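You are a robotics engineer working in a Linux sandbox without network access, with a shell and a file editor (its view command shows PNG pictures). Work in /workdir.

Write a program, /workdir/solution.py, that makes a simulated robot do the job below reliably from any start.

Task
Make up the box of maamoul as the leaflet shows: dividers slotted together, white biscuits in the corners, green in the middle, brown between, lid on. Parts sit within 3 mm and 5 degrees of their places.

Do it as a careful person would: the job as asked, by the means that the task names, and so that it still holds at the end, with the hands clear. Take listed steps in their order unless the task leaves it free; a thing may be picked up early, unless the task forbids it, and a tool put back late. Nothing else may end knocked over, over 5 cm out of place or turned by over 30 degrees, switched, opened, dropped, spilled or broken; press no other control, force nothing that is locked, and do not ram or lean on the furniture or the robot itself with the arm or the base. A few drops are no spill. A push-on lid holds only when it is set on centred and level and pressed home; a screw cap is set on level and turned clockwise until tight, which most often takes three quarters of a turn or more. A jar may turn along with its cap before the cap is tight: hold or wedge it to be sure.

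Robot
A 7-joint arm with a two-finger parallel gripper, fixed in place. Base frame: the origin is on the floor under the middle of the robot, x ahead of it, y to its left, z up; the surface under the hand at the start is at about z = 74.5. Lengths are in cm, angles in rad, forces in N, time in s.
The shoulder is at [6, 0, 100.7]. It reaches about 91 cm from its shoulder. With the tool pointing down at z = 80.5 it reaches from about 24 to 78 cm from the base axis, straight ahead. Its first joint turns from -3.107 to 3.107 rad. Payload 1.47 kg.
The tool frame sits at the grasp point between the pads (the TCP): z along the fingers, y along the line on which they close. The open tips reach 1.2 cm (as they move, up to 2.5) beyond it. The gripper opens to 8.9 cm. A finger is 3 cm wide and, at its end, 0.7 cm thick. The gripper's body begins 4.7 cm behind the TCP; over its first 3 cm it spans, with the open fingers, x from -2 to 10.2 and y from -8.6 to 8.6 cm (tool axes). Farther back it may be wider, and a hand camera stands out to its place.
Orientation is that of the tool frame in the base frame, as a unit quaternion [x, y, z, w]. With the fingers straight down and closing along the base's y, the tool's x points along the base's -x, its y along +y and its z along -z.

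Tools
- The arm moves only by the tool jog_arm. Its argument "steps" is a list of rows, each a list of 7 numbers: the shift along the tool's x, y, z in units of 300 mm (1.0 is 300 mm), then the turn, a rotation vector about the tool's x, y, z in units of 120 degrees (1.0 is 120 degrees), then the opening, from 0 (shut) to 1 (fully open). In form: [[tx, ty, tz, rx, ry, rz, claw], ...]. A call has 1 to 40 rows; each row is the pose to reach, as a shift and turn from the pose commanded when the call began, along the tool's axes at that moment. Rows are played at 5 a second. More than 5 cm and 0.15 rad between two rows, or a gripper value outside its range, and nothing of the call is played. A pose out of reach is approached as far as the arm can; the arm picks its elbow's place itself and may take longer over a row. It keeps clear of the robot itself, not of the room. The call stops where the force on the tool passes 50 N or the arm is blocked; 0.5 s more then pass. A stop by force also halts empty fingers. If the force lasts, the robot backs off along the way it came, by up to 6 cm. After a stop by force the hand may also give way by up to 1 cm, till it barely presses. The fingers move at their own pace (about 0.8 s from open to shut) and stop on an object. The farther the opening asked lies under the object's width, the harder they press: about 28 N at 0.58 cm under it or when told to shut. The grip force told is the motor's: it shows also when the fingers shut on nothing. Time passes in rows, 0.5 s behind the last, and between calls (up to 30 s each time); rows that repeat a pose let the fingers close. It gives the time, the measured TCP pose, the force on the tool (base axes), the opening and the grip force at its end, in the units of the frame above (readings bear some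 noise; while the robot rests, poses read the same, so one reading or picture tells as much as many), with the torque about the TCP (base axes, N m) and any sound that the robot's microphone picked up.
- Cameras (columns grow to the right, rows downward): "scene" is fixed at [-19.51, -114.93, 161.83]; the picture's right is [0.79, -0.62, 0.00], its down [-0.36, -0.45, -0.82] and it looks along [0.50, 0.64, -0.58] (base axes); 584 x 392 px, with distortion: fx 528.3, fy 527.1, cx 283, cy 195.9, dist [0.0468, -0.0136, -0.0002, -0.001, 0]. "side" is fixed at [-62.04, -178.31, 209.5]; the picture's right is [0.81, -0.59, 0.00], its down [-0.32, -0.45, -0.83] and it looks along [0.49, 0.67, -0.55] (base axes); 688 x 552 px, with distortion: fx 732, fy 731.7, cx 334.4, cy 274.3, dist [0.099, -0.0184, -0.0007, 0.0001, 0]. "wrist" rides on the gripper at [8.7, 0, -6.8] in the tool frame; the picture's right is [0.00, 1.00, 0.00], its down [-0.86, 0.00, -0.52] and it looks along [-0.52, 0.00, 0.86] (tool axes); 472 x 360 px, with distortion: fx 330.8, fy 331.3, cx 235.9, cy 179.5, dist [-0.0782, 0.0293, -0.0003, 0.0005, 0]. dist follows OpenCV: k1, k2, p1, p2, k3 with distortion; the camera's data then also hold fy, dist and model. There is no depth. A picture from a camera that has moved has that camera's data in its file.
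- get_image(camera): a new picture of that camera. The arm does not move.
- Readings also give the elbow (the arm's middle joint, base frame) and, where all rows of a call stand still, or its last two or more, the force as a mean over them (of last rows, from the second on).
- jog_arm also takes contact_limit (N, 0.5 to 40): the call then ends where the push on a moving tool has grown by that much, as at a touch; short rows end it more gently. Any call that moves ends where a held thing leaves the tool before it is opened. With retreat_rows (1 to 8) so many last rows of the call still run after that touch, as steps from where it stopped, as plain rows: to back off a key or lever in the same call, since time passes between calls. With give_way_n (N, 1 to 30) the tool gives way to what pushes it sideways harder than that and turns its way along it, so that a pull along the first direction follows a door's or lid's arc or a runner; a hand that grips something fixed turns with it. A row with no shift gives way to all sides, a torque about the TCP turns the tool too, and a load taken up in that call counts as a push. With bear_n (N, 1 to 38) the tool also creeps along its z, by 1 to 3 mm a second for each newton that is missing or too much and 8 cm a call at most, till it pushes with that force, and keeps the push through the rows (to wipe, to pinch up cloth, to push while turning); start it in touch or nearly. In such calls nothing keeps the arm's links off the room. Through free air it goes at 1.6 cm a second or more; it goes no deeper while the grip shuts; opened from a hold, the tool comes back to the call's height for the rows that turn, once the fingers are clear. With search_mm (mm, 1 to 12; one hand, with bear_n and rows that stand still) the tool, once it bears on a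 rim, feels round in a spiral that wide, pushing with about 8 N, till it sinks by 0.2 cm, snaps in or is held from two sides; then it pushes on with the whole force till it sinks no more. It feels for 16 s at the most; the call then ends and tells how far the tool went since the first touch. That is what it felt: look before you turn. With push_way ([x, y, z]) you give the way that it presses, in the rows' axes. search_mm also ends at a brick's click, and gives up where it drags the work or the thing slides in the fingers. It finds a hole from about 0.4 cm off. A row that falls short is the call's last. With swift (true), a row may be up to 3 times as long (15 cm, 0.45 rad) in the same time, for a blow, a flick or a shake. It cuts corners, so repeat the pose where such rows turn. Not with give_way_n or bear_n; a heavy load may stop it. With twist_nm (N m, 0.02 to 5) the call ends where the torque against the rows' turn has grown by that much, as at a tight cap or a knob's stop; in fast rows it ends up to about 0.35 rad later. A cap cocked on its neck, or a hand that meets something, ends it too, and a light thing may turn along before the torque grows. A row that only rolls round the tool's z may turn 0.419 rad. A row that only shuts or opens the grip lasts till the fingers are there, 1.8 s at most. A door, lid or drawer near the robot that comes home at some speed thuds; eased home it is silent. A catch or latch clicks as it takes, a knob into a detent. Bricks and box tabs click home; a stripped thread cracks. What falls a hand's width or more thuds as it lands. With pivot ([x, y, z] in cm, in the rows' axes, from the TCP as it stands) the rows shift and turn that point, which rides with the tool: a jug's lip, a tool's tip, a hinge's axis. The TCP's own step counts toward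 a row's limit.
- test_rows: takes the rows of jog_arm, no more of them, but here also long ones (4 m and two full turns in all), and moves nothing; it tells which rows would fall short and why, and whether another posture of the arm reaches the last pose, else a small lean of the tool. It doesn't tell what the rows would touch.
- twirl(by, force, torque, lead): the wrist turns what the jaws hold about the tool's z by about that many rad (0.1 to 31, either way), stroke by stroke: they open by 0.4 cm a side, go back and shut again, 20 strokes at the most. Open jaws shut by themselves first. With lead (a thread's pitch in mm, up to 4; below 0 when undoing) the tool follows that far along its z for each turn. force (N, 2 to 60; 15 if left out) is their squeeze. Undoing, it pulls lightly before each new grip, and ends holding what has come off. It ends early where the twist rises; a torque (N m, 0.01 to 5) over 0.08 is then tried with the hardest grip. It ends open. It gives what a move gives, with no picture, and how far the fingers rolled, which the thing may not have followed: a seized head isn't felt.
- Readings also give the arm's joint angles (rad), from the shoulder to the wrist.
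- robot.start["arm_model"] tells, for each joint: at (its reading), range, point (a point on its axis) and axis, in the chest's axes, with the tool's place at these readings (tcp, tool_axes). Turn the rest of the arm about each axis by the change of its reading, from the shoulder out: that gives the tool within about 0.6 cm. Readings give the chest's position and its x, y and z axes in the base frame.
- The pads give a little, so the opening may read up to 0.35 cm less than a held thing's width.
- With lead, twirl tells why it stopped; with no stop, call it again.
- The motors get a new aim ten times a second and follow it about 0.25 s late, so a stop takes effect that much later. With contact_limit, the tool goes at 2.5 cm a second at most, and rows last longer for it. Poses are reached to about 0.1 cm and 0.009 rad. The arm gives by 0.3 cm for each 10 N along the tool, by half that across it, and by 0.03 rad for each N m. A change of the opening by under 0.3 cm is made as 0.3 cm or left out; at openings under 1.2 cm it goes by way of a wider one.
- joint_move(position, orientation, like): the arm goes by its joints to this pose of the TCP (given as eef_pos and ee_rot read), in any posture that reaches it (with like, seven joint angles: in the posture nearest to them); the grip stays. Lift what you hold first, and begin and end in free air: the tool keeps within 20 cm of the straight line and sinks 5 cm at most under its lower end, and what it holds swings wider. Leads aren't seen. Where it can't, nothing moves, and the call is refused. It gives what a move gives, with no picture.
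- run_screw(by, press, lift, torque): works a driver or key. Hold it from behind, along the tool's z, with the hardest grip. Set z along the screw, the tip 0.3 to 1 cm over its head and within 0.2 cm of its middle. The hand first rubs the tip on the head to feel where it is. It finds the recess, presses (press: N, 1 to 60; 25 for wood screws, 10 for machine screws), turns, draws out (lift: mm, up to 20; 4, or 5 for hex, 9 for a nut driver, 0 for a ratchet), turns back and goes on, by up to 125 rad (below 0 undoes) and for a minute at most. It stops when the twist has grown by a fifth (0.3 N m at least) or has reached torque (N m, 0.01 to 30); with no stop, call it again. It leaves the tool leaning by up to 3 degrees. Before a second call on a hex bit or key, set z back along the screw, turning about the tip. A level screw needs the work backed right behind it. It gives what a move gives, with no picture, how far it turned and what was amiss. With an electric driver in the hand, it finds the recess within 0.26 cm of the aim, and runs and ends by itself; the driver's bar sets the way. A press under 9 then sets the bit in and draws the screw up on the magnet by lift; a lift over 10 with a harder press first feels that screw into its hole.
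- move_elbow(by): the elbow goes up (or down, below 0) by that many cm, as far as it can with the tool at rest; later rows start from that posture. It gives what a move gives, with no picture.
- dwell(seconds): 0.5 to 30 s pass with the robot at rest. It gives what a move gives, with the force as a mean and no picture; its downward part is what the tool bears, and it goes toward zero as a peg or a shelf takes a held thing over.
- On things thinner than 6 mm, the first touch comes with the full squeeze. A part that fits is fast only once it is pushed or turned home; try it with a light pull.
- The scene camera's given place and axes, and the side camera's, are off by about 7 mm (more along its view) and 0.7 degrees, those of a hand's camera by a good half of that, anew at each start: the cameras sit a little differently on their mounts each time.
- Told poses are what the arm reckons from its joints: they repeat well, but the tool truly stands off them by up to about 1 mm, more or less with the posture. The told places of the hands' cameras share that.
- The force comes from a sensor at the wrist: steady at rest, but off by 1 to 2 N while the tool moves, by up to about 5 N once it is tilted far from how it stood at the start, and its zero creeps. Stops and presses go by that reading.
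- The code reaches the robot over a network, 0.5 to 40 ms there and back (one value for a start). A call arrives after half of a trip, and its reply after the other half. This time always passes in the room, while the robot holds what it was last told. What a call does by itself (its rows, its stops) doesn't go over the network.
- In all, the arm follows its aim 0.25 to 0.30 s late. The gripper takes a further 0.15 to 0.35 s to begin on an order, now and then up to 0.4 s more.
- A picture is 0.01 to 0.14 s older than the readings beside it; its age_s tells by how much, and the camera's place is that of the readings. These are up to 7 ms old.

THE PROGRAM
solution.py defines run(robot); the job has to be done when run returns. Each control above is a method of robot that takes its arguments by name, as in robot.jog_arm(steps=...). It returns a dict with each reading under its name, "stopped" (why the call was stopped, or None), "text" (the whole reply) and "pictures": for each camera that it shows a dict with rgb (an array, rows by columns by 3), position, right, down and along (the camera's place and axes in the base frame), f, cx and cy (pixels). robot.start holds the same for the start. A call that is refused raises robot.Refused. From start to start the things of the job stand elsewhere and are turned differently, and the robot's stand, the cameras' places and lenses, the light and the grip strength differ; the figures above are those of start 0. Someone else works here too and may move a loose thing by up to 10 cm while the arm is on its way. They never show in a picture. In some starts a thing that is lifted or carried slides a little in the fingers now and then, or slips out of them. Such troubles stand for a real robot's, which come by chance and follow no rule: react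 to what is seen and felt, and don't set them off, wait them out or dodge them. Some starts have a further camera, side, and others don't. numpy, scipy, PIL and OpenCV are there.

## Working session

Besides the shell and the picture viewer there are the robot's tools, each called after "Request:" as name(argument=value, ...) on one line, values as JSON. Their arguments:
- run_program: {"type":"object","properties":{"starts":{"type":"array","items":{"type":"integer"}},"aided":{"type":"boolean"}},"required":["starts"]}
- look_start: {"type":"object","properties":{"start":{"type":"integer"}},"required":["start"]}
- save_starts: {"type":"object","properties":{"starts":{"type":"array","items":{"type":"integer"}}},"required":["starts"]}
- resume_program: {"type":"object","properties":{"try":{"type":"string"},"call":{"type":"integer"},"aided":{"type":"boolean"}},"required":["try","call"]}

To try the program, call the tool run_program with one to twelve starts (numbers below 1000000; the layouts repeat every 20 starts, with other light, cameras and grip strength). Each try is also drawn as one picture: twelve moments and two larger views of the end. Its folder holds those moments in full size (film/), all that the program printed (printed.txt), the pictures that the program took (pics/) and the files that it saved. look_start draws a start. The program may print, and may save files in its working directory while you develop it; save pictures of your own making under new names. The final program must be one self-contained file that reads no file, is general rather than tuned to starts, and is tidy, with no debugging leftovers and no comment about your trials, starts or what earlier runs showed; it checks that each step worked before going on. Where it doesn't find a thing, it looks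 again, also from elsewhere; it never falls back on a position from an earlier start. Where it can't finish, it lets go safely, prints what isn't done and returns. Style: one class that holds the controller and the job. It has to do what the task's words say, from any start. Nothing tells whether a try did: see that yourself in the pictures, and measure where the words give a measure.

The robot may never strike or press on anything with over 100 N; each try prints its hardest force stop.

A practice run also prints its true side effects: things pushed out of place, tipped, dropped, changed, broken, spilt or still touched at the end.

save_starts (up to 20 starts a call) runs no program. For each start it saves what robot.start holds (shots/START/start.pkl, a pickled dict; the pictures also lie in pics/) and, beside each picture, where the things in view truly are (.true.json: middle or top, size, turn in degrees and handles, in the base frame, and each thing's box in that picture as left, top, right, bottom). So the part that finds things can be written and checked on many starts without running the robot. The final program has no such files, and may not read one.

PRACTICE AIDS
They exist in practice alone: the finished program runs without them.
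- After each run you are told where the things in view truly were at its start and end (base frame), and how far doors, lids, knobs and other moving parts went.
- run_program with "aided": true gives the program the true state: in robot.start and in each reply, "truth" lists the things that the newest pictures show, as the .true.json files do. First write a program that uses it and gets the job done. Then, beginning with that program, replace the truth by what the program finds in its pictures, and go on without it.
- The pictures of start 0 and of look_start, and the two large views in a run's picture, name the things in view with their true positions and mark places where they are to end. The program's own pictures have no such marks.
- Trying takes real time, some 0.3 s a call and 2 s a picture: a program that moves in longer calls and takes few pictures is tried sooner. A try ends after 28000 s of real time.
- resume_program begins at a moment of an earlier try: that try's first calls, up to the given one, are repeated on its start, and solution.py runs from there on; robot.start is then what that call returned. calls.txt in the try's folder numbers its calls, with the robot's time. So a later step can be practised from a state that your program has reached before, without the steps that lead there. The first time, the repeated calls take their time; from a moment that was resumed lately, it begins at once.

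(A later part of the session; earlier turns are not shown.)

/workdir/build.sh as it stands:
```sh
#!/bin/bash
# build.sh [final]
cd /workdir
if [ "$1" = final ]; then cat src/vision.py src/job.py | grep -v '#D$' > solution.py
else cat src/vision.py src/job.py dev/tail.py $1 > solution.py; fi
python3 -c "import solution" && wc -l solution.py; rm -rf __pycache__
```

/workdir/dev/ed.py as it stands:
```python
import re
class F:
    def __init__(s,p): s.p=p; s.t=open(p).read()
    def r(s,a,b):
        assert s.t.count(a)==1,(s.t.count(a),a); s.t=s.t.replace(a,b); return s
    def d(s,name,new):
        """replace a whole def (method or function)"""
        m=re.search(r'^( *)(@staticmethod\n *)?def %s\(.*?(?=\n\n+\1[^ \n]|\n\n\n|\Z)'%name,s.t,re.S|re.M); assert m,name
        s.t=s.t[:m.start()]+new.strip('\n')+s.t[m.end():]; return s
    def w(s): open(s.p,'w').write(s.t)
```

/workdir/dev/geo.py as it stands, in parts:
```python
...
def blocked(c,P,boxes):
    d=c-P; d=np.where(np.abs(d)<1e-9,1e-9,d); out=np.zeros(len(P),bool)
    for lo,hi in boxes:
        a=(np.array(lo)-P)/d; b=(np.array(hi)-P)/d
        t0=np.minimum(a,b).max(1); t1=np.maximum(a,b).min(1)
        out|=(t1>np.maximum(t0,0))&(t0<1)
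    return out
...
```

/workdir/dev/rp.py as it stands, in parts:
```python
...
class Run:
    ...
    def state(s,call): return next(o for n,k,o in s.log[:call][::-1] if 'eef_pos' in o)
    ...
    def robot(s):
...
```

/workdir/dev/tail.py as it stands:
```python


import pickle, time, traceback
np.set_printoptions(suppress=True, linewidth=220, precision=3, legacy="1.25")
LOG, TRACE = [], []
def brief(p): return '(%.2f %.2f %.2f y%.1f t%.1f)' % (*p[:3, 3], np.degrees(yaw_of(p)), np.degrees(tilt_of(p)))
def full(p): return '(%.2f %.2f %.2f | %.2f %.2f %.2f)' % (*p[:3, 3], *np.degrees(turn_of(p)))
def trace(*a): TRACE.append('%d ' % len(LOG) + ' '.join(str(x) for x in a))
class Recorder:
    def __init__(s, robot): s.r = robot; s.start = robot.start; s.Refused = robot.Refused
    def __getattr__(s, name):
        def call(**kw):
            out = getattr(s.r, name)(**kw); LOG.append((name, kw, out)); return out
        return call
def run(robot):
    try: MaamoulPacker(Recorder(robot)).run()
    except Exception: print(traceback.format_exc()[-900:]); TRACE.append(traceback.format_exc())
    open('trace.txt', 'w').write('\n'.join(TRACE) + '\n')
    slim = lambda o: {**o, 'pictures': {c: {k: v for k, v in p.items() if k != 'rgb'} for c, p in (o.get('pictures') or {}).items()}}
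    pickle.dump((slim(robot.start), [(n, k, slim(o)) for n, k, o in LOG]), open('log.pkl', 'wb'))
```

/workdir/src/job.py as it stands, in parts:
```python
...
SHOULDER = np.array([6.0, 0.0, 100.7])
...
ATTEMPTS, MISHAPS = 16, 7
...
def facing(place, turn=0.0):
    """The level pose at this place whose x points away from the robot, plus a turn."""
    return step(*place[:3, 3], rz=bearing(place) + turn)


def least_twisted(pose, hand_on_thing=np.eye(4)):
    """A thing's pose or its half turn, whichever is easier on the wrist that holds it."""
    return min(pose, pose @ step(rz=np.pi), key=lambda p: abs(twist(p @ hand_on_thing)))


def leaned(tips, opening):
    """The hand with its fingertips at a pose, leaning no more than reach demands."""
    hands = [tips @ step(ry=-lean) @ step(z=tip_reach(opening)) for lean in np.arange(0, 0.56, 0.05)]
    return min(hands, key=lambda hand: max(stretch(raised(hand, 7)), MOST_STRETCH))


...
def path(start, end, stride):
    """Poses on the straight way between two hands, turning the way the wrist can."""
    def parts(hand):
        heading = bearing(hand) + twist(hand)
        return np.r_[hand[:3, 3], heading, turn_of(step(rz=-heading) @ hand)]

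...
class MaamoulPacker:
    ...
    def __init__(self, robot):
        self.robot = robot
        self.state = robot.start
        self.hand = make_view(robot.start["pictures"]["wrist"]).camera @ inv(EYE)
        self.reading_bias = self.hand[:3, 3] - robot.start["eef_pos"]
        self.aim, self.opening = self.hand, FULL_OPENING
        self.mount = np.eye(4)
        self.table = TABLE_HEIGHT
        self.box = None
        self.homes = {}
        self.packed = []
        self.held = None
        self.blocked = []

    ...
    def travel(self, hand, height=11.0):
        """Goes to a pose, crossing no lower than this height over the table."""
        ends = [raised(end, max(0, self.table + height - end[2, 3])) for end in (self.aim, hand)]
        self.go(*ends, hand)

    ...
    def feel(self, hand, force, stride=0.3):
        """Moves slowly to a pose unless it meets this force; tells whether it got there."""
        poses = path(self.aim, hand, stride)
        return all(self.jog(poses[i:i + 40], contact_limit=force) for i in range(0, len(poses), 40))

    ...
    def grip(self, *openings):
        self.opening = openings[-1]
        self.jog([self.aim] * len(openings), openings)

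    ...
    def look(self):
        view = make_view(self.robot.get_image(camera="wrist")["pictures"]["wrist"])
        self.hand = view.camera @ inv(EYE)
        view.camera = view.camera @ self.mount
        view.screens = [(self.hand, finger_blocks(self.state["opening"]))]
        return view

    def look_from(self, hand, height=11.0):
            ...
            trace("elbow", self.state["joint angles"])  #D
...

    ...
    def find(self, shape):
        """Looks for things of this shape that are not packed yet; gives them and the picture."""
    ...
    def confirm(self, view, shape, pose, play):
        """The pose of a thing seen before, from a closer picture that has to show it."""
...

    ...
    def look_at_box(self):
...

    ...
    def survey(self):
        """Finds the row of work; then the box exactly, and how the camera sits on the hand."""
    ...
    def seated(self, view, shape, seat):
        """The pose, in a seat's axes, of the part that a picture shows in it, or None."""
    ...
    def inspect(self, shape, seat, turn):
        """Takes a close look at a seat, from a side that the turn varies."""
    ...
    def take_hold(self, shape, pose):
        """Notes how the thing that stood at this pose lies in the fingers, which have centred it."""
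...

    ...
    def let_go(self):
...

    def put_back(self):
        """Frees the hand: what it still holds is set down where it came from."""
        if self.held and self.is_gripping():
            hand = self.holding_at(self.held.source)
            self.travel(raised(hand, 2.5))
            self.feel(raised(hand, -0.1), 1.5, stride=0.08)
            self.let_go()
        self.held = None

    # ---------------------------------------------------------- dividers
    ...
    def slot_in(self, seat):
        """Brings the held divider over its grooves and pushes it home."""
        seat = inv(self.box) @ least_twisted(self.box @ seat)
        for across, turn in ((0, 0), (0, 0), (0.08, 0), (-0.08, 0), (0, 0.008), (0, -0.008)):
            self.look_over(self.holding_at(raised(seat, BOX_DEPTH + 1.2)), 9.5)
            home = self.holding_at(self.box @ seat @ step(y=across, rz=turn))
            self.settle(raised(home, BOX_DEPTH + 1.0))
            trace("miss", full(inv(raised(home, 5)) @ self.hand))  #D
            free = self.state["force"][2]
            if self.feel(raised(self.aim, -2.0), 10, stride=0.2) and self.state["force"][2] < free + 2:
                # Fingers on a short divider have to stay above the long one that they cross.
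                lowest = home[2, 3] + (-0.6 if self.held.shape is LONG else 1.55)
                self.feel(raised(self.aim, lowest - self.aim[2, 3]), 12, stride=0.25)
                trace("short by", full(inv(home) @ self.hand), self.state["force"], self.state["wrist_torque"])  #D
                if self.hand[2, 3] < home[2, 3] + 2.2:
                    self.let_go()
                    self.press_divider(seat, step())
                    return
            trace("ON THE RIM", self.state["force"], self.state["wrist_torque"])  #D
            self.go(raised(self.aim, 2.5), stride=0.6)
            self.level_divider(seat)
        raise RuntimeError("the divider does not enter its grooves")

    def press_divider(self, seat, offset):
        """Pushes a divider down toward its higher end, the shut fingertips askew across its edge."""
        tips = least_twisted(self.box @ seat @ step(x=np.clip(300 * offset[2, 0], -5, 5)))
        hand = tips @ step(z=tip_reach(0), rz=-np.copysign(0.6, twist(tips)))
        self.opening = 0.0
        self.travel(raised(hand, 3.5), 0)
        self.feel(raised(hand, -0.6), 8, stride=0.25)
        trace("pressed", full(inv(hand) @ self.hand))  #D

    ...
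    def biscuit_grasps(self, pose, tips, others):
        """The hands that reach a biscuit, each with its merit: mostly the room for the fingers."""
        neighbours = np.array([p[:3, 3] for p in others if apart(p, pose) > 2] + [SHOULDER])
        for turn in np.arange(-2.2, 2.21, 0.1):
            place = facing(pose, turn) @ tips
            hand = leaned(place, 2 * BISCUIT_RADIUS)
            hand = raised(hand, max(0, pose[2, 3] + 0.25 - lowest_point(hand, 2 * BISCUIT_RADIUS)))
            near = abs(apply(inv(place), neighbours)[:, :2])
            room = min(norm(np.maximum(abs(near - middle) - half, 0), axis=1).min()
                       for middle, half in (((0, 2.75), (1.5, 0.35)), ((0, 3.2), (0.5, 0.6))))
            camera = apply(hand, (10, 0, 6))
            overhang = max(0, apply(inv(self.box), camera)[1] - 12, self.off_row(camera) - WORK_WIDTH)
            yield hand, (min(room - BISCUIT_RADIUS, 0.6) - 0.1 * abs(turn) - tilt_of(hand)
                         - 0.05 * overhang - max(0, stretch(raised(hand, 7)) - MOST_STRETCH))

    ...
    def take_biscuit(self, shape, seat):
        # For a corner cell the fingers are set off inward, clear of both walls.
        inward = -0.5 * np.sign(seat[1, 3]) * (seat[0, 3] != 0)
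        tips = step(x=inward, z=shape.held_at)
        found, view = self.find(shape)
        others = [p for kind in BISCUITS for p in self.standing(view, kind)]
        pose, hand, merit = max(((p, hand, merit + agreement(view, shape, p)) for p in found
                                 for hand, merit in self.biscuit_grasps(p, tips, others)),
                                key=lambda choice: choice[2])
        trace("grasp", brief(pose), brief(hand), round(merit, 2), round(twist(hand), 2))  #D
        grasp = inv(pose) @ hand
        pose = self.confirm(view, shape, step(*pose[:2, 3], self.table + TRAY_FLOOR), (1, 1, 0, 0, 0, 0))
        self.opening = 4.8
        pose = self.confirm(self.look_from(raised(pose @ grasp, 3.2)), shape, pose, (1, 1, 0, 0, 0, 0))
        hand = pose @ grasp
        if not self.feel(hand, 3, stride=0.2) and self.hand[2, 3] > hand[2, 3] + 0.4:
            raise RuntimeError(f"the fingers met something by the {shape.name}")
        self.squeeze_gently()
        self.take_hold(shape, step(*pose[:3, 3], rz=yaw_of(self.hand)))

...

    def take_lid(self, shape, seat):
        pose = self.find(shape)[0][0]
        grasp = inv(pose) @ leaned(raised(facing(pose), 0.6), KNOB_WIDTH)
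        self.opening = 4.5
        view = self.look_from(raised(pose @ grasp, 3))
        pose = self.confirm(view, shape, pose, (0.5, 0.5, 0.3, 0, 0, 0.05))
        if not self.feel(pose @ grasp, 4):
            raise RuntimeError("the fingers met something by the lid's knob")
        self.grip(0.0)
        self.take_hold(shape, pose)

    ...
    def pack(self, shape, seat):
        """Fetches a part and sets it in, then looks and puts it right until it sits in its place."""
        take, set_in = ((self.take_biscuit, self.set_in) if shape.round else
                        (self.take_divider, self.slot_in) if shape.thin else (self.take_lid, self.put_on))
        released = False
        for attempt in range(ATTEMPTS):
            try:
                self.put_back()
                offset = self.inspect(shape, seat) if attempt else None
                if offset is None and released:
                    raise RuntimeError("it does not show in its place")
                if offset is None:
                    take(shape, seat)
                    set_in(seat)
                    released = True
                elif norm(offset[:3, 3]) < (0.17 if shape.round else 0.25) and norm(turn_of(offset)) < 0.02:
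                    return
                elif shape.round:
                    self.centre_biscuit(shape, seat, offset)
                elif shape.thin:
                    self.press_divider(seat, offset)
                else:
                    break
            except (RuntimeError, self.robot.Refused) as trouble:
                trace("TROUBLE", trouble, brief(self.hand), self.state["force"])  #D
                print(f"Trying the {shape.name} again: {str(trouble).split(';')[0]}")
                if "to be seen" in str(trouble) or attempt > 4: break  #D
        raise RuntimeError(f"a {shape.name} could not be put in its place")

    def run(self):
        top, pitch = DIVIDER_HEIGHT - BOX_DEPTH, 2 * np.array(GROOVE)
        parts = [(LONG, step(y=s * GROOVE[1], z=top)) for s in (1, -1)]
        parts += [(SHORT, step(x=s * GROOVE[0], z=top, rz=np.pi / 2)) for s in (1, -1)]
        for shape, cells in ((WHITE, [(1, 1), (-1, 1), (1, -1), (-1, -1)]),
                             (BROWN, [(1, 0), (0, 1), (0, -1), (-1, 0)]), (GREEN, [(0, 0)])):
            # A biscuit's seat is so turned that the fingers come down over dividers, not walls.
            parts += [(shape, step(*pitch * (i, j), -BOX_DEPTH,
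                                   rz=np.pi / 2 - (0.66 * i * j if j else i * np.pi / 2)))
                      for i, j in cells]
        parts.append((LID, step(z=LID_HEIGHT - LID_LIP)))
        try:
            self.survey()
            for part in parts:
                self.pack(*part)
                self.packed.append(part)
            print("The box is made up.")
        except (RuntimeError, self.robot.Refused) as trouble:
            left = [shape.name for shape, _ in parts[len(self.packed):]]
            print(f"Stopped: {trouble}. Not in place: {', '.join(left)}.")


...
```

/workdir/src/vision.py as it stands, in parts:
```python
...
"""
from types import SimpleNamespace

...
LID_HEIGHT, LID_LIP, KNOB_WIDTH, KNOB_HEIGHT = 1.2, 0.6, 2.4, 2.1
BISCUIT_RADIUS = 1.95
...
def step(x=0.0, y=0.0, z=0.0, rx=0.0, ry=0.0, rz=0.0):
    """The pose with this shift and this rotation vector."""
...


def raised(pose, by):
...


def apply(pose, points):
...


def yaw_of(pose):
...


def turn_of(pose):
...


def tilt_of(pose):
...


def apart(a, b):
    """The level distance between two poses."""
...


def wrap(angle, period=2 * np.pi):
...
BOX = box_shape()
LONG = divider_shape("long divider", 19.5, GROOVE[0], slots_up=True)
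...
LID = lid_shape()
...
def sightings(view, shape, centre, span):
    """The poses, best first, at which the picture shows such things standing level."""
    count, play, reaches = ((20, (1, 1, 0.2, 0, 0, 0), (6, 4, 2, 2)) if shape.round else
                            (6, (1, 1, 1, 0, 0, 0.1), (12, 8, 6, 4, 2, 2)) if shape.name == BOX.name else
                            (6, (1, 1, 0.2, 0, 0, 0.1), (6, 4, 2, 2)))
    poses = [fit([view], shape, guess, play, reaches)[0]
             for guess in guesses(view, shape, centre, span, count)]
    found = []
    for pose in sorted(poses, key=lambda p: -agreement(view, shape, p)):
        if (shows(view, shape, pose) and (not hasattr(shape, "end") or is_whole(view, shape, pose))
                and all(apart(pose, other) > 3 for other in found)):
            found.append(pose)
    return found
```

```bash
cd /workdir && python3 - <<'E'
import sys; sys.path.insert(0,'dev')
from ed import F
V=F('src/vision.py')
V.r('''    count, play, reaches = ((20, (1, 1, 0.2, 0, 0, 0), (6, 4, 2, 2)) if shape.round else
                            (6, (1, 1, 1, 0, 0, 0.1), (12, 8, 6, 4, 2, 2)) if shape.name == BOX.name else
                            (6, (1, 1, 0.2, 0, 0, 0.1), (6, 4, 2, 2)))
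''','''    count, play, reaches = ((20, (1, 1, 0.2, 0, 0, 0), (6, 4, 2, 2)) if shape.round else
                            (6, (1, 1, 0.2, 0, 0, 0.1), (6, 4, 2, 2)) if hasattr(shape, "end") else
                            (6, (1, 1, 1, 0, 0, 0.1), (12, 8, 6, 4, 2, 2)))
''').r('from types import','from contextlib import suppress\nfrom types import').w()
J=F('src/job.py')
J.r('''        neighbours = np.array([p[:3, 3] for p in others if apart(p, pose) > 2] + [SHOULDER])
''','''        neighbours = [p[:3, 3] for p in others if apart(p, pose) > 2]
        neighbours += list(apply(self.box, 0.82 * BOX.points[::4]))
''')
J.r('''            yield hand, (min(room - BISCUIT_RADIUS, 0.6) - 0.1 * abs(turn) - tilt_of(hand)
''','''            failed = sum(apart(hand, other) < 2 and abs(wrap(yaw_of(inv(other) @ hand), np.pi)) < 0.5
                         for other in self.blocked)
            yield hand, (min(room - BISCUIT_RADIUS, 0.6) - 0.1 * abs(turn) - tilt_of(hand) - failed
''')
J.r('''        pose = self.confirm(self.look_from(raised(pose @ grasp, 3.2)), shape, pose, (1, 1, 0, 0, 0, 0))
        hand = pose @ grasp
        if not self.feel(hand, 3, stride=0.2) and self.hand[2, 3] > hand[2, 3] + 0.4:
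            raise RuntimeError(f"the fingers met something by the {shape.name}")
''','''        self.travel(raised(pose @ grasp, 4.5))
        if self.feel(raised(pose @ grasp, 3.2), 3):
            pose = self.confirm(self.look(), shape, pose, (1, 1, 0, 0, 0, 0))
            self.feel(pose @ grasp, 3, stride=0.2)
        if self.hand[2, 3] > (pose @ grasp)[2, 3] + 0.4:
            self.blocked.append(self.hand)
            raise RuntimeError(f"the fingers met something by the {shape.name}")
''')
J.d('take_lid','''
    def review(self):
        """Looks whether the biscuits are all still in their places, and sees to those in doubt."""
        view = self.look_at_box()
        offsets = [(part, self.seated(view, *part)) for part in self.packed if part[0].round]
        for part, offset in offsets:
            if offset is None or norm(offset[:3, 3]) > 0.25:
                self.pack(*part, released=True)

    def grasp_lid(self, pose):
        grasp = inv(pose) @ leaned(raised(facing(pose), 0.6), KNOB_WIDTH)
        self.opening = 4.5
        view = self.look_from(raised(pose @ grasp, 3))
        pose = self.confirm(view, LID, pose, (0.5, 0.5, 0.3, 0.002, 0.002, 0.05))
        if not self.feel(pose @ grasp, 4):
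            raise RuntimeError("the fingers met something by the lid's knob")
        self.grip(0.0)
        self.take_hold(LID, pose)

    def take_lid(self, shape, seat):
        self.review()
        self.homes[shape.name] = self.find(shape)[0][0]
        self.grasp_lid(self.homes[shape.name])
''')
J.r('''        self.let_go()

    # --------------------------------------------------------------- job''','''        if abs(self.hand[2, 3] - home[2, 3]) > 0.4:
            raise RuntimeError("the lid does not go home")
        self.let_go()

    def take_lid_off(self, shape, seat, offset):
        """Takes a lid that sits badly back to where it lay, to begin again."""
        self.grasp_lid(self.box @ seat @ offset)
        self.held.source = least_twisted(self.homes[shape.name], inv(self.held.pose))
        self.put_back()

    # --------------------------------------------------------------- job''')
J.r('self.press_divider(seat, step())','self.press_divider(shape, seat, step())').r('def press_divider(self, seat, offset)','def press_divider(self, shape, seat, offset)')
J.r('''        tips = least_twisted(self.box @ seat @ step(x=np.clip(300 * offset[2, 0], -5, 5)))
''','''        share = np.clip(32 * offset[2, 0], -0.54, 0.54)
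        tips = least_twisted(self.box @ seat @ step(x=share * shape.end))
''')
J.r('''        seat = inv(self.box) @ least_twisted(self.box @ seat)
''','''        shape, seat = self.held.shape, inv(self.box) @ least_twisted(self.box @ seat)
''').r('if self.held.shape is LONG else','if shape is LONG else')
J.d('pack','''
    def pack(self, shape, seat, released=False):
        """Fetches a part and sets it in, then looks and puts it right until it sits in its place."""
        take, set_in, put_right = (
            (self.take_biscuit, self.set_in, self.centre_biscuit) if shape.round else
            (self.take_divider, self.slot_in, self.press_divider) if shape.thin else
            (self.take_lid, self.put_on, self.take_lid_off))
        mishaps, tolerance = 0, 0.17 if shape.round else 0.25
        for attempt in range(ATTEMPTS):
            try:
                self.put_back()
                offset = None
                if attempt or released:
                    offset = self.inspect(shape, seat, wrap(0.6 * mishaps * released, 1.8))
                if offset is None and released:
                    raise RuntimeError("it does not show in its place")
                if offset is None:
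                    take(shape, seat)
                    set_in(seat)
                    released = shape is not LID
                elif norm(offset[:3, 3]) < tolerance and norm(turn_of(offset)) < 0.025:
                    return
                else:
                    put_right(shape, seat, offset)
                    tolerance = min(tolerance + 0.02, 0.28)
            except self.troubles as trouble:
                trace("TROUBLE", trouble, brief(self.hand), self.state["force"])  #D
                print(f"Trouble with a {shape.name}: {str(trouble).split(';')[0]}")
                mishaps += 1
                if mishaps == MISHAPS:
                    break
        raise RuntimeError(f"a {shape.name} could not be put in its place")
''')
J.r('''        self.state = robot.start
''','''        self.troubles = RuntimeError, robot.Refused
        self.state = robot.start
''')
J.r('''            self.survey()
            for part in parts:''','''            try:
                self.survey()
            except self.troubles:
                self.survey()
            for part in parts:''')
J.r('''        except (RuntimeError, self.robot.Refused) as trouble:
            left = [shape.name for shape, _ in parts[len(self.packed):]]
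            print(f"Stopped: {trouble}. Not in place: {', '.join(left)}.")
''','''        except (LookupError, *self.troubles) as trouble:
            trace("STOPPED", traceback.format_exc())  #D
            left = [shape.name for shape, _ in parts[len(self.packed):]]
            print(f"Stopped: {trouble}. Not in place: {', '.join(left)}.")
        for finish in (self.put_back, self.rest):
            with suppress(*self.troubles):
                finish()
''')
J.w()
E
./build.sh
```

```text
1086 solution.py
```

```bash
cd /workdir && ls runs | tail -8 && ./build.sh && grep -n "def review\|def take_lid_off\|self.troubles" solution.py | head
```

```text
015_start5
016_start2
017_start11
017_start12
017_start13
017_start6
017_start8
017_start9
1086 solution.py
538:        self.troubles = RuntimeError, robot.Refused
961:    def review(self):
996:    def take_lid_off(self, shape, seat, offset):
1028:            except self.troubles as trouble:
1050:            except self.troubles:
1056:        except (LookupError, *self.troubles) as trouble:
1061:            with suppress(*self.troubles):
```

Request:
run_program(starts=[6,14,15,16,17,18,19,20,21,22,27,30], aided=true)

```text
start 6: the program ran to its end; ended at 621 s after 310 calls; force stops 0; side effects: maamoul date3 broken; picture: runs/018_start6/film.png
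truly, at the start (base frame, cm): inlaid box middle [53.9, 23.8, 76.8], turned -42.0 degrees; long divider middle [35.6, 42.0, 76.3], turned 46.0 degrees; short divider middle [63.4, 10.3, 76.3], turned 42.0 degrees; long divider middle [39.1, 38.6, 76.3], turned 46.0 degrees; short divider middle [66.5, 6.9, 76.3], turned 42.0 degrees; walnut maamoul middle [17.4, 49.3, 76.3], turned -44.0 degrees; walnut maamoul middle [20.6, 45.0, 76.3], turned -45.0 degrees; walnut maamoul middle [22.6, 54.7, 76.3], turned 30.0 degrees; walnut maamoul middle [27.8, 60.0, 76.3], turned 67.0 degrees; date maamoul middle [26.0, 40.9, 76.0], turned -44.0 degrees; date maamoul middle [26.9, 50.5, 76.0], turned -7.0 degrees; date maamoul middle [31.2, 46.3, 76.0], turned 30.0 degrees; date maamoul middle [32.1, 55.8, 76.0], turned 67.0 degrees; pistachio maamoul middle [36.4, 51.7, 76.1], turned -44.0 degrees; inlaid box lid middle [75.0, -2.4, 76.6], turned 42.0 degrees; divider tray middle [71.6, 1.3, 75.1], turned -48.0 degrees
truly, at the end (base frame, cm): inlaid box middle [53.9, 23.8, 76.8], turned -42.0 degrees; long divider middle [52.0, 21.7, 76.4], turned -42.0 degrees; short divider middle [56.4, 21.7, 76.4], turned 48.0 degrees; long divider middle [55.9, 26.0, 76.4], turned -42.0 degrees; short divider middle [51.6, 26.0, 76.4], turned 48.0 degrees; walnut maamoul middle [53.1, 32.4, 76.4], turned -36.0 degrees; walnut maamoul middle [62.6, 24.0, 76.4], turned -113.0 degrees; walnut maamoul middle [54.9, 15.3, 76.4], turned 42.0 degrees; walnut maamoul middle [45.3, 23.7, 76.4], turned -70.0 degrees; date maamoul middle [58.7, 19.5, 76.1], turned -147.0 degrees; date maamoul middle [57.8, 28.2, 76.1], turned -29.0 degrees; date maamoul middle [50.1, 19.6, 76.1], turned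 16.0 degrees; date maamoul middle [1605.3, -395.3, -5999.0], turned 67.0 degrees; pistachio maamoul middle [36.4, 51.7, 76.1], turned -44.0 degrees; inlaid box lid middle [75.0, -2.4, 76.6], turned 42.0 degrees
Trouble with a brown biscuit: stopped in row 3: the held thing left the tool
Stopped: no brown biscuit is to be seen. Not in place: brown biscuit, green biscuit, lid.

start 14: the program ran to its end; ended at 567 s after 297 calls; force stops 0; side effects: none; picture: runs/018_start14/film.png
truly, at the start (base frame, cm): inlaid box middle [51.9, 6.7, 76.8], turned -92.0 degrees; long divider middle [49.5, 29.9, 76.3], turned 0.0 degrees; short divider middle [47.9, -11.2, 76.3], turned -5.0 degrees; long divider middle [49.5, 25.1, 76.3], turned 0.0 degrees; short divider middle [47.5, -15.8, 76.3], turned -5.0 degrees; walnut maamoul middle [42.1, 48.1, 76.3], turned -90.0 degrees; walnut maamoul middle [42.1, 42.1, 76.3], turned -53.0 degrees; walnut maamoul middle [49.6, 48.1, 76.3], turned -16.0 degrees; walnut maamoul middle [58.6, 48.2, 76.3], turned 12.0 degrees; date maamoul middle [43.0, 35.2, 76.0], turned -138.0 degrees; date maamoul middle [49.6, 42.1, 76.0], turned -53.0 degrees; date maamoul middle [49.6, 36.1, 76.0], turned -16.0 degrees; date maamoul middle [57.1, 42.1, 76.0], turned 21.0 degrees; pistachio maamoul middle [57.1, 36.1, 76.1], turned -90.0 degrees; inlaid box lid middle [46.4, -28.3, 76.6], turned -5.0 degrees; maamoul tray middle [49.6, 36.9, 75.1], turned -90.0 degrees
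truly, at the end (base frame, cm): inlaid box middle [51.9, 6.8, 76.8], turned -92.0 degrees; long divider middle [49.0, 6.9, 76.4], turned 88.0 degrees; short divider middle [51.8, 3.6, 76.4], turned -2.0 degrees; long divider middle [54.8, 6.7, 76.4], turned 88.0 degrees; short divider middle [52.1, 10.0, 76.4], turned -2.0 degrees; walnut maamoul middle [45.9, 0.6, 76.4], turned -106.0 degrees; walnut maamoul middle [57.5, 0.1, 76.4], turned -146.0 degrees; walnut maamoul middle [58.0, 12.8, 76.4], turned -32.0 degrees; walnut maamoul middle [46.4, 13.3, 76.4], turned -127.0 degrees; date maamoul middle [46.1, 7.0, 76.1], turned 175.0 degrees; date maamoul middle [51.7, 0.5, 76.1], turned 169.0 degrees; date maamoul middle [52.1, 13.2, 76.1], turned 32.0 degrees; date maamoul middle [57.7, 6.5, 76.1], turned -18.0 degrees; pistachio maamoul middle [52.0, 6.8, 76.2], turned -129.0 degrees; inlaid box lid middle [51.9, 6.8, 80.1], turned 88.0 degrees
The box is made up.

start 15: the program ran to its end; ended at 568 s after 291 calls; force stops 0; side effects: none; picture: runs/018_start15/film.png
truly, at the start (base frame, cm): inlaid box middle [54.1, 29.1, 76.8], turned -38.0 degrees; long divider middle [34.5, 41.1, 76.3], turned 46.0 degrees; short divider middle [63.1, 13.3, 76.3], turned 44.0 degrees; long divider middle [38.0, 37.8, 76.3], turned 46.0 degrees; short divider middle [66.4, 10.0, 76.3], turned 44.0 degrees; walnut maamoul middle [16.2, 48.4, 76.3], turned -44.0 degrees; walnut maamoul middle [20.5, 44.2, 76.3], turned -7.0 degrees; walnut maamoul middle [21.4, 53.8, 76.3], turned 30.0 degrees; walnut maamoul middle [26.6, 59.2, 76.3], turned 67.0 degrees; date maamoul middle [24.9, 40.0, 76.0], turned -44.0 degrees; date maamoul middle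 [25.7, 49.6, 76.0], turned -7.0 degrees; date maamoul middle [30.1, 45.4, 76.0], turned 30.0 degrees; date maamoul middle [30.9, 55.0, 76.0], turned 67.0 degrees; pistachio maamoul middle [35.3, 50.8, 76.1], turned -44.0 degrees; inlaid box lid middle [75.1, 1.0, 76.6], turned 44.0 degrees; maamoul tray middle [29.5, 46.0, 75.1], turned -44.0 degrees
truly, at the end (base frame, cm): inlaid box middle [54.3, 29.3, 76.8], turned -38.0 degrees; long divider middle [52.6, 27.0, 76.4], turned -38.0 degrees; short divider middle [56.9, 27.3, 76.4], turned 52.0 degrees; long divider middle [56.1, 31.5, 76.4], turned -38.0 degrees; short divider middle [51.8, 31.2, 76.4], turned 52.0 degrees; walnut maamoul middle [52.8, 37.8, 76.4], turned -33.0 degrees; walnut maamoul middle [62.9, 29.9, 76.4], turned -91.0 degrees; walnut maamoul middle [55.8, 20.9, 76.4], turned 45.0 degrees; walnut maamoul middle [45.7, 28.7, 76.4], turned 88.0 degrees; date maamoul middle [59.4, 25.3, 76.1], turned -143.0 degrees; date maamoul middle [57.9, 33.9, 76.1], turned -23.0 degrees; date maamoul middle [50.8, 24.8, 76.1], turned 20.0 degrees; date maamoul middle [49.3, 33.2, 76.1], turned 102.0 degrees; pistachio maamoul middle [54.4, 29.3, 76.2], turned -91.0 degrees; inlaid box lid middle [54.4, 29.3, 80.1], turned 142.0 degrees; maamoul tray middle [29.5, 46.0, 75.1], turned -44.0 degrees
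The box is made up.

start 16: the program ran to its end; ended at 598 s after 298 calls; force stops 0; side effects: none; picture: runs/018_start16/film.png
truly, at the start (base frame, cm): inlaid box middle [49.5, -11.2, 76.8], turned -83.0 degrees; long divider middle [49.5, 10.2, 76.3], turned 0.0 degrees; short divider middle [45.9, -28.9, 76.3], turned 2.0 degrees; long divider middle [49.5, 5.4, 76.3], turned 0.0 degrees; short divider middle [46.1, -33.5, 76.3], turned 2.0 degrees; walnut maamoul middle [42.0, 28.4, 76.3], turned -90.0 degrees; walnut maamoul middle [42.0, 22.4, 76.3], turned -53.0 degrees; walnut maamoul middle [49.5, 28.4, 76.3], turned -16.0 degrees; walnut maamoul middle [57.0, 28.4, 76.3], turned 21.0 degrees; date maamoul middle [42.0, 16.4, 76.0], turned -90.0 degrees; date maamoul middle [49.5, 22.4, 76.0], turned -53.0 degrees; date maamoul middle [49.5, 16.4, 76.0], turned -16.0 degrees; date maamoul middle [57.0, 22.4, 76.0], turned 21.0 degrees; pistachio maamoul middle [57.0, 16.4, 76.1], turned -90.0 degrees; inlaid box lid middle [46.6, -46.1, 76.6], turned 2.0 degrees; balcony door left sash middle [63.9, 49.1, 110.7], slid to 0.0 (shut 0.0, open 60.0)
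truly, at the end (base frame, cm): inlaid box middle [49.6, -11.3, 76.8], turned -83.0 degrees; long divider middle [46.7, -11.7, 76.4], turned -83.0 degrees; short divider middle [50.0, -14.5, 76.4], turned 7.0 degrees; long divider middle [52.5, -11.0, 76.4], turned -83.0 degrees; short divider middle [49.2, -8.2, 76.4], turned 7.0 degrees; walnut maamoul middle [56.0, -17.1, 76.4], turned -165.0 degrees; walnut maamoul middle [44.5, -18.4, 76.4], turned -38.0 degrees; walnut maamoul middle [54.6, -4.4, 76.4], turned -24.0 degrees; walnut maamoul middle [43.1, -5.6, 76.4], turned -111.0 degrees; date maamoul middle [50.3, -17.8, 76.1], turned 163.0 degrees; date maamoul middle [43.8, -12.1, 76.1], turned -93.0 degrees; date maamoul middle [55.4, -10.7, 76.1], turned -46.0 degrees; date maamoul middle [48.8, -5.0, 76.1], turned 22.0 degrees; pistachio maamoul middle [49.5, -11.3, 76.2], turned -177.0 degrees; inlaid box lid middle [49.6, -11.3, 80.1], turned 97.0 degrees; maamoul box leaflet middle [75.7, -4.7, 87.8], turned -91.0 degrees
truly, parts that move: balcony door left sash slides from 0 (shut) to 600 (open) mm: 0 at the start, 0 to 0 on the way, 0 at the end
The box is made up.

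start 17: the program ran to its end; ended at 613 s after 314 calls; force stops 0; side effects: none; picture: runs/018_start17/film.png
truly, at the start (base frame, cm): inlaid box middle [50.7, -21.9, 76.8], turned -88.0 degrees; long divider middle [49.5, 0.2, 76.3], turned 0.0 degrees; short divider middle [48.4, -41.1, 76.3], turned -4.0 degrees; long divider middle [49.5, -4.6, 76.3], turned 0.0 degrees; short divider middle [48.1, -45.7, 76.3], turned -4.0 degrees; walnut maamoul middle [42.0, 18.4, 76.3], turned -90.0 degrees; walnut maamoul middle [42.0, 12.4, 76.3], turned -53.0 degrees; walnut maamoul middle [49.5, 18.4, 76.3], turned -16.0 degrees; walnut maamoul middle [57.0, 18.4, 76.3], turned 21.0 degrees; date maamoul middle [40.4, 4.6, 76.0], turned 131.0 degrees; date maamoul middle [49.5, 12.4, 76.0], turned -53.0 degrees; date maamoul middle [49.5, 6.4, 76.0], turned -16.0 degrees; date maamoul middle [57.0, 12.4, 76.0], turned 21.0 degrees; pistachio maamoul middle [57.0, 6.4, 76.1], turned -90.0 degrees; inlaid box lid middle [47.2, -58.3, 76.6], turned -4.0 degrees; maamoul tray middle [49.5, 7.2, 75.1], turned -90.0 degrees
truly, at the end (base frame, cm): inlaid box middle [50.9, -21.9, 76.8], turned -88.0 degrees; long divider middle [48.1, -22.0, 76.4], turned -88.0 degrees; short divider middle [51.1, -25.1, 76.4], turned 3.0 degrees; long divider middle [53.9, -21.7, 76.4], turned -88.0 degrees; short divider middle [50.9, -18.7, 76.4], turned 3.0 degrees; walnut maamoul middle [56.5, -15.3, 76.4], turned -74.0 degrees; walnut maamoul middle [56.9, -27.9, 76.4], turned -109.0 degrees; walnut maamoul middle [45.4, -28.5, 76.4], turned -7.0 degrees; walnut maamoul middle [45.0, -15.8, 76.4], turned 51.0 degrees; date maamoul middle [51.2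, -28.3, 76.1], turned 36.0 degrees; date maamoul middle [56.7, -21.6, 76.1], turned -75.0 degrees; date maamoul middle [45.2, -22.1, 76.1], turned -21.0 degrees; date maamoul middle [50.7, -15.5, 76.1], turned 46.0 degrees; pistachio maamoul middle [51.0, -21.9, 76.2], turned -153.0 degrees; inlaid box lid middle [51.0, -21.8, 80.1], turned 92.0 degrees; maamoul tray middle [49.5, 7.3, 75.1], turned -90.0 degrees
The box is made up.

start 18: the program ran to its end; ended at 627 s after 321 calls; force stops 0; side effects: none; picture: runs/018_start18/film.png
truly, at the start (base frame, cm): inlaid box middle [47.6, 5.1, 76.8], turned -83.0 degrees; long divider middle [48.4, 30.4, 76.3], turned -2.0 degrees; short divider middle [49.0, -13.0, 76.3], turned 1.0 degrees; long divider middle [48.3, 25.6, 76.3], turned -2.0 degrees; short divider middle [49.1, -17.6, 76.3], turned 1.0 degrees; walnut maamoul middle [41.5, 48.8, 76.3], turned -92.0 degrees; walnut maamoul middle [41.3, 42.8, 76.3], turned -55.0 degrees; walnut maamoul middle [49.0, 48.6, 76.3], turned -18.0 degrees; walnut maamoul middle [56.5, 48.4, 76.3], turned 19.0 degrees; date maamoul middle [41.1, 36.8, 76.0], turned -92.0 degrees; date maamoul middle [48.8, 42.6, 76.0], turned -55.0 degrees; date maamoul middle [48.6, 36.6, 76.0], turned -18.0 degrees; date maamoul middle [56.3, 42.4, 76.0], turned 19.0 degrees; pistachio maamoul middle [56.1, 36.4, 76.1], turned -92.0 degrees; inlaid box lid middle [49.3, -30.2, 76.6], turned 1.0 degrees; maamoul tray middle [48.6, 37.4, 75.1], turned -92.0 degrees
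truly, at the end (base frame, cm): inlaid box middle [47.6, 5.0, 76.8], turned -83.0 degrees; long divider middle [44.7, 4.7, 76.4], turned 97.0 degrees; short divider middle [48.0, 1.9, 76.4], turned 7.0 degrees; long divider middle [50.5, 5.4, 76.4], turned 97.0 degrees; short divider middle [47.2, 8.2, 76.4], turned 7.0 degrees; walnut maamoul middle [54.0, -0.7, 76.4], turned -175.0 degrees; walnut maamoul middle [52.6, 12.0, 76.4], turned -60.0 degrees; walnut maamoul middle [42.6, -2.0, 76.4], turned -37.0 degrees; walnut maamoul middle [41.2, 10.7, 76.4], turned -118.0 degrees; date maamoul middle [48.3, -1.4, 76.1], turned 142.0 degrees; date maamoul middle [53.4, 5.7, 76.1], turned -102.0 degrees; date maamoul middle [41.9, 4.4, 76.1], turned -66.0 degrees; date maamoul middle [46.9, 11.5, 76.1], turned 14.0 degrees; pistachio maamoul middle [47.6, 5.1, 76.2], turned 173.0 degrees; inlaid box lid middle [47.6, 5.0, 80.1], turned 97.0 degrees; maamoul box leaflet middle [76.5, 6.8, 87.8], turned -90.0 degrees
Trouble with a short divider: stopped in row 4: the held thing left the tool
Trouble with a lid: stopped in row 5: the held thing left the tool
The box is made up.

start 19: the program ran to its end; ended at 570 s after 294 calls; force stops 0; side effects: none; picture: runs/018_start19/film.png
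truly, at the start (base frame, cm): inlaid box middle [54.5, -18.3, 76.8], turned -92.0 degrees; long divider middle [49.5, 5.2, 76.3], turned 0.0 degrees; short divider middle [45.6, -34.4, 76.3], turned -3.0 degrees; long divider middle [49.5, 0.4, 76.3], turned 0.0 degrees; short divider middle [45.4, -39.0, 76.3], turned -3.0 degrees; walnut maamoul middle [42.0, 23.4, 76.3], turned -90.0 degrees; walnut maamoul middle [42.0, 17.4, 76.3], turned -53.0 degrees; walnut maamoul middle [49.5, 23.4, 76.3], turned -16.0 degrees; walnut maamoul middle [57.0, 23.4, 76.3], turned 21.0 degrees; date maamoul middle [42.0, 11.4, 76.0], turned -90.0 degrees; date maamoul middle [49.5, 17.4, 76.0], turned -53.0 degrees; date maamoul middle [49.5, 11.4, 76.0], turned -16.0 degrees; date maamoul middle [57.0, 17.4, 76.0], turned 21.0 degrees; pistachio maamoul middle [57.0, 11.4, 76.1], turned -90.0 degrees; inlaid box lid middle [44.9, -51.6, 76.6], turned -3.0 degrees; maamoul tray middle [49.5, 12.2, 75.1], turned -90.0 degrees
truly, at the end (base frame, cm): inlaid box middle [54.7, -18.4, 76.8], turned -92.0 degrees; long divider middle [51.8, -18.3, 76.4], turned -92.0 degrees; short divider middle [54.6, -21.6, 76.4], turned -2.0 degrees; long divider middle [57.6, -18.5, 76.4], turned -92.0 degrees; short divider middle [54.7, -15.2, 76.4], turned -2.0 degrees; walnut maamoul middle [60.6, -12.1, 76.4], turned -103.0 degrees; walnut maamoul middle [49.0, -11.8, 76.4], turned -115.0 degrees; walnut maamoul middle [60.2, -24.9, 76.4], turned -102.0 degrees; walnut maamoul middle [48.7, -24.5, 76.4], turned 31.0 degrees; date maamoul middle [54.4, -24.7, 76.1], turned 163.0 degrees; date maamoul middle [60.5, -18.6, 76.1], turned -82.0 degrees; date maamoul middle [48.8,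 -18.2, 76.1], turned -34.0 degrees; date maamoul middle [54.9, -11.9, 76.1], turned 73.0 degrees; pistachio maamoul middle [54.7, -18.3, 76.2], turned -108.0 degrees; inlaid box lid middle [54.7, -18.4, 80.1], turned 88.0 degrees; maamoul tray middle [49.5, 12.2, 75.1], turned -90.0 degrees
The box is made up.

start 20: the program ran to its end; ended at 673 s after 347 calls; force stops 0; side effects: none; picture: runs/018_start20/film.png
truly, at the start (base frame, cm): inlaid box middle [47.3, -21.8, 76.8], turned -90.0 degrees; long divider middle [48.4, 0.3, 76.3], turned 1.0 degrees; short divider middle [47.1, -41.5, 76.3], turned -8.0 degrees; long divider middle [48.5, -4.5, 76.3], turned 1.0 degrees; short divider middle [46.5, -46.0, 76.3], turned -8.0 degrees; walnut maamoul middle [40.6, 18.4, 76.3], turned -89.0 degrees; walnut maamoul middle [40.7, 12.4, 76.3], turned -52.0 degrees; walnut maamoul middle [48.1, 18.5, 76.3], turned -15.0 degrees; walnut maamoul middle [55.6, 18.6, 76.3], turned 22.0 degrees; date maamoul middle [40.8, 6.4, 76.0], turned -89.0 degrees; date maamoul middle [48.2, 12.5, 76.0], turned -52.0 degrees; date maamoul middle [47.0, 5.3, 76.0], turned -123.0 degrees; date maamoul middle [55.7, 12.6, 76.0], turned 22.0 degrees; pistachio maamoul middle [56.7, 4.8, 76.1], turned -99.0 degrees; inlaid box lid middle [44.8, -58.5, 76.6], turned -8.0 degrees
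truly, at the end (base frame, cm): inlaid box middle [47.6, -22.0, 76.8], turned -90.0 degrees; long divider middle [44.7, -22.0, 76.4], turned -90.0 degrees; short divider middle [47.6, -25.2, 76.4], turned 0.0 degrees; long divider middle [50.5, -22.1, 76.4], turned -90.0 degrees; short divider middle [47.6, -18.8, 76.4], turned 0.0 degrees; walnut maamoul middle [53.2, -28.4, 76.4], turned -164.0 degrees; walnut maamoul middle [41.7, -28.4, 76.4], turned -36.0 degrees; walnut maamoul middle [53.5, -15.8, 76.4], turned -24.0 degrees; walnut maamoul middle [41.9, -15.7, 76.4], turned -113.0 degrees; date maamoul middle [47.6, -28.4, 76.1], turned 168.0 degrees; date maamoul middle [47.7, -15.7, 76.1], turned 19.0 degrees; date maamoul middle [53.4, -22.1, 76.1], turned -134.0 degrees; date maamoul middle [41.8, -22.0, 76.1], turned -47.0 degrees; pistachio maamoul middle [47.6, -22.1, 76.2], turned -172.0 degrees; inlaid box lid middle [47.6, -22.0, 80.1], turned 89.0 degrees; maamoul tray middle [48.3, 7.3, 75.1], turned -89.0 degrees
Trouble with a brown biscuit: it does not show in its place
Trouble with a brown biscuit: it does not show in its place
The box is made up.

start 21: the program ran to its end; ended at 589 s after 299 calls; force stops 0; side effects: none; picture: runs/018_start21/film.png
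truly, at the start (base frame, cm): inlaid box middle [53.1, -8.1, 76.8], turned -90.0 degrees; long divider middle [48.0, 14.8, 76.3], turned -2.0 degrees; short divider middle [42.9, -26.3, 76.3], turned 9.0 degrees; long divider middle [47.8, 10.0, 76.3], turned -2.0 degrees; short divider middle [43.6, -30.9, 76.3], turned 9.0 degrees; walnut maamoul middle [41.2, 33.3, 76.3], turned -92.0 degrees; walnut maamoul middle [41.0, 27.3, 76.3], turned -55.0 degrees; walnut maamoul middle [48.7, 33.0, 76.3], turned -18.0 degrees; walnut maamoul middle [56.2, 32.7, 76.3], turned 19.0 degrees; date maamoul middle [40.7, 21.3, 76.0], turned -92.0 degrees; date maamoul middle [48.5, 27.0, 76.0], turned -55.0 degrees; date maamoul middle [48.2, 21.0, 76.0], turned -18.0 degrees; date maamoul middle [56.0, 26.7, 76.0], turned 19.0 degrees; pistachio maamoul middle [55.7, 20.7, 76.1], turned -92.0 degrees; inlaid box lid middle [45.7, -43.3, 76.6], turned 9.0 degrees; divider tray middle [44.9, -38.4, 75.1], turned -81.0 degrees
truly, at the end (base frame, cm): inlaid box middle [53.1, -8.1, 76.8], turned -90.0 degrees; long divider middle [50.3, -8.2, 76.4], turned -90.0 degrees; short divider middle [53.1, -11.4, 76.4], turned 0.0 degrees; long divider middle [56.1, -8.2, 76.4], turned -90.0 degrees; short divider middle [53.2, -5.0, 76.4], turned 0.0 degrees; walnut maamoul middle [58.9, -1.8, 76.4], turned -97.0 degrees; walnut maamoul middle [58.9, -14.6, 76.4], turned -139.0 degrees; walnut maamoul middle [47.3, -14.5, 76.4], turned -18.0 degrees; walnut maamoul middle [47.4, -1.8, 76.4], turned -34.0 degrees; date maamoul middle [58.9, -8.2, 76.1], turned -124.0 degrees; date maamoul middle [53.1, -14.6, 76.1], turned -177.0 degrees; date maamoul middle [47.4, -8.2, 76.1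], turned -47.0 degrees; date maamoul middle [53.2, -1.7, 76.1], turned 78.0 degrees; pistachio maamoul middle [53.2, -8.2, 76.2], turned -114.0 degrees; inlaid box lid middle [53.2, -8.2, 80.1], turned 90.0 degrees
The box is made up.

start 22: the program ran to its end; ended at 590 s after 298 calls; force stops 0; side effects: none; picture: runs/018_start22/film.png
truly, at the start (base frame, cm): inlaid box middle [45.0, 29.0, 76.8], turned -41.0 degrees; long divider middle [31.3, 45.8, 76.3], turned 45.0 degrees; short divider middle [60.7, 15.5, 76.3], turned 44.0 degrees; long divider middle [34.7, 42.4, 76.3], turned 45.0 degrees; short divider middle [63.9, 12.2, 76.3], turned 44.0 degrees; walnut maamoul middle [13.1, 53.3, 76.3], turned -45.0 degrees; walnut maamoul middle [17.4, 49.1, 76.3], turned -8.0 degrees; walnut maamoul middle [18.4, 58.6, 76.3], turned 29.0 degrees; walnut maamoul middle [23.7, 63.9, 76.3], turned 66.0 degrees; date maamoul middle [21.6, 44.8, 76.0], turned -45.0 degrees; date maamoul middle [22.7, 54.4, 76.0], turned -8.0 degrees; date maamoul middle [26.9, 49.2, 76.0], turned 46.0 degrees; date maamoul middle [28.0, 59.7, 76.0], turned 66.0 degrees; pistachio maamoul middle [32.2, 55.4, 76.1], turned -45.0 degrees; inlaid box lid middle [71.3, 3.2, 76.6], turned -138.0 degrees; maamoul tray middle [26.4, 50.7, 75.1], turned -45.0 degrees
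truly, at the end (base frame, cm): inlaid box middle [45.1, 28.9, 76.8], turned -41.0 degrees; long divider middle [43.2, 26.8, 76.4], turned -41.0 degrees; short divider middle [47.6, 26.8, 76.4], turned 49.0 degrees; long divider middle [47.1, 31.1, 76.4], turned -41.0 degrees; short divider middle [42.7, 31.0, 76.4], turned 49.0 degrees; walnut maamoul middle [53.8, 29.1, 76.4], turned -126.0 degrees; walnut maamoul middle [44.2, 37.5, 76.4], turned -11.0 degrees; walnut maamoul middle [46.1, 20.3, 76.4], turned 17.0 degrees; walnut maamoul middle [36.6, 28.8, 76.4], turned -71.0 degrees; date maamoul middle [50.0, 24.6, 76.1], turned -156.0 degrees; date maamoul middle [41.4, 24.6, 76.1], turned -51.0 degrees; date maamoul middle [49.0, 33.2, 76.1], turned 16.0 degrees; date maamoul middle [40.3, 33.2, 76.1], turned 102.0 degrees; pistachio maamoul middle [45.2, 28.9, 76.2], turned -136.0 degrees; inlaid box lid middle [45.2, 28.9, 80.1], turned -41.0 degrees
Trouble with a brown biscuit: the brown biscuit is not where it was
The box is made up.

start 27: the program ran to its end; ended at 615 s after 317 calls; force stops 0; side effects: none; picture: runs/018_start27/film.png
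truly, at the start (base frame, cm): inlaid box middle [52.3, -0.9, 76.8], turned -94.0 degrees; long divider middle [49.5, 20.2, 76.3], turned 0.0 degrees; short divider middle [47.6, -19.3, 76.3], turned -6.0 degrees; long divider middle [49.5, 15.4, 76.3], turned 0.0 degrees; short divider middle [47.2, -23.9, 76.3], turned -6.0 degrees; walnut maamoul middle [42.0, 38.4, 76.3], turned -90.0 degrees; walnut maamoul middle [42.0, 32.4, 76.3], turned -53.0 degrees; walnut maamoul middle [49.5, 38.4, 76.3], turned -16.0 degrees; walnut maamoul middle [57.0, 38.4, 76.3], turned 21.0 degrees; date maamoul middle [42.0, 26.4, 76.0], turned -90.0 degrees; date maamoul middle [48.1, 32.6, 76.0], turned 1.0 degrees; date maamoul middle [49.5, 26.4, 76.0], turned -16.0 degrees; date maamoul middle [57.0, 32.4, 76.0], turned 21.0 degrees; pistachio maamoul middle [57.0, 26.4, 76.1], turned -90.0 degrees; inlaid box lid middle [45.9, -36.4, 76.6], turned -6.0 degrees; maamoul tray middle [49.5, 27.2, 75.1], turned -90.0 degrees
truly, at the end (base frame, cm): inlaid box middle [52.3, -0.8, 76.8], turned -94.0 degrees; long divider middle [49.4, -0.6, 76.4], turned 86.0 degrees; short divider middle [52.1, -4.0, 76.4], turned -4.0 degrees; long divider middle [55.2, -1.0, 76.4], turned 86.0 degrees; short divider middle [52.6, 2.4, 76.4], turned -4.0 degrees; walnut maamoul middle [57.6, -7.6, 76.4], turned -172.0 degrees; walnut maamoul middle [46.0, -6.9, 76.4], turned -62.0 degrees; walnut maamoul middle [58.4, 5.2, 76.4], turned -23.0 degrees; walnut maamoul middle [46.9, 6.0, 76.4], turned -56.0 degrees; date maamoul middle [58.1, -1.2, 76.1], turned -132.0 degrees; date maamoul middle [51.9, -7.2, 76.1], turned -132.0 degrees; date maamoul middle [52.8, 5.6, 76.1], turned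 42.0 degrees; date maamoul middle [46.6, -0.4, 76.1], turned -20.0 degrees; pistachio maamoul middle [52.3, -0.8, 76.2], turned -139.0 degrees; inlaid box lid middle [52.4, -0.8, 80.1], turned 86.0 degrees; maamoul box leaflet middle [76.7, 6.3, 87.8], turned -90.0 degrees
Trouble with a long divider: stopped in row 4: the held thing left the tool
The box is made up.

start 30: the program ran to its end; ended at 614 s after 311 calls; force stops 0; side effects: none; picture: runs/018_start30/film.png
truly, at the start (base frame, cm): inlaid box middle [50.4, 39.1, 76.8], turned -46.0 degrees; long divider middle [35.8, 57.0, 76.3], turned 45.0 degrees; short divider middle [64.6, 24.9, 76.3], turned 35.0 degrees; long divider middle [39.2, 53.6, 76.3], turned 45.0 degrees; short divider middle [67.3, 21.1, 76.3], turned 35.0 degrees; walnut maamoul middle [17.7, 64.5, 76.3], turned -45.0 degrees; walnut maamoul middle [21.9, 60.3, 76.3], turned -8.0 degrees; walnut maamoul middle [23.0, 69.8, 76.3], turned 29.0 degrees; walnut maamoul middle [28.3, 75.1, 76.3], turned 66.0 degrees; date maamoul middle [26.1, 56.0, 76.0], turned -45.0 degrees; date maamoul middle [27.2, 65.6, 76.0], turned -8.0 degrees; date maamoul middle [31.4, 61.3, 76.0], turned 29.0 degrees; date maamoul middle [32.5, 70.9, 76.0], turned 66.0 degrees; pistachio maamoul middle [38.6, 67.3, 76.1], turned 111.0 degrees; inlaid box lid middle [74.6, 10.9, 76.6], turned 35.0 degrees; divider tray middle [71.7, 14.9, 75.1], turned -55.0 degrees
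truly, at the end (base frame, cm): inlaid box middle [50.5, 39.1, 76.8], turned -45.0 degrees; long divider middle [48.5, 37.1, 76.4], turned -45.0 degrees; short divider middle [52.8, 36.9, 76.4], turned 45.0 degrees; long divider middle [52.6, 41.2, 76.4], turned -45.0 degrees; short divider middle [48.3, 41.4, 76.4], turned 45.0 degrees; walnut maamoul middle [50.2, 47.7, 76.4], turned -44.0 degrees; walnut maamoul middle [59.2, 38.7, 76.4], turned -97.0 degrees; walnut maamoul middle [50.9, 30.6, 76.4], turned 37.0 degrees; walnut maamoul middle [42.0, 39.5, 76.4], turned -31.0 degrees; date maamoul middle [46.4, 35.0, 76.1], turned -69.0 degrees; date maamoul middle [55.0, 34.6, 76.1], turned -121.0 degrees; date maamoul middle [54.6, 43.2, 76.1], turned 4.0 degrees; date maamoul middle [46.0, 43.6, 76.1], turned 88.0 degrees; pistachio maamoul middle [50.5, 39.1, 76.2], turned 39.0 degrees; inlaid box lid middle [50.5, 39.2, 80.1], turned 135.0 degrees
The box is made up.
```

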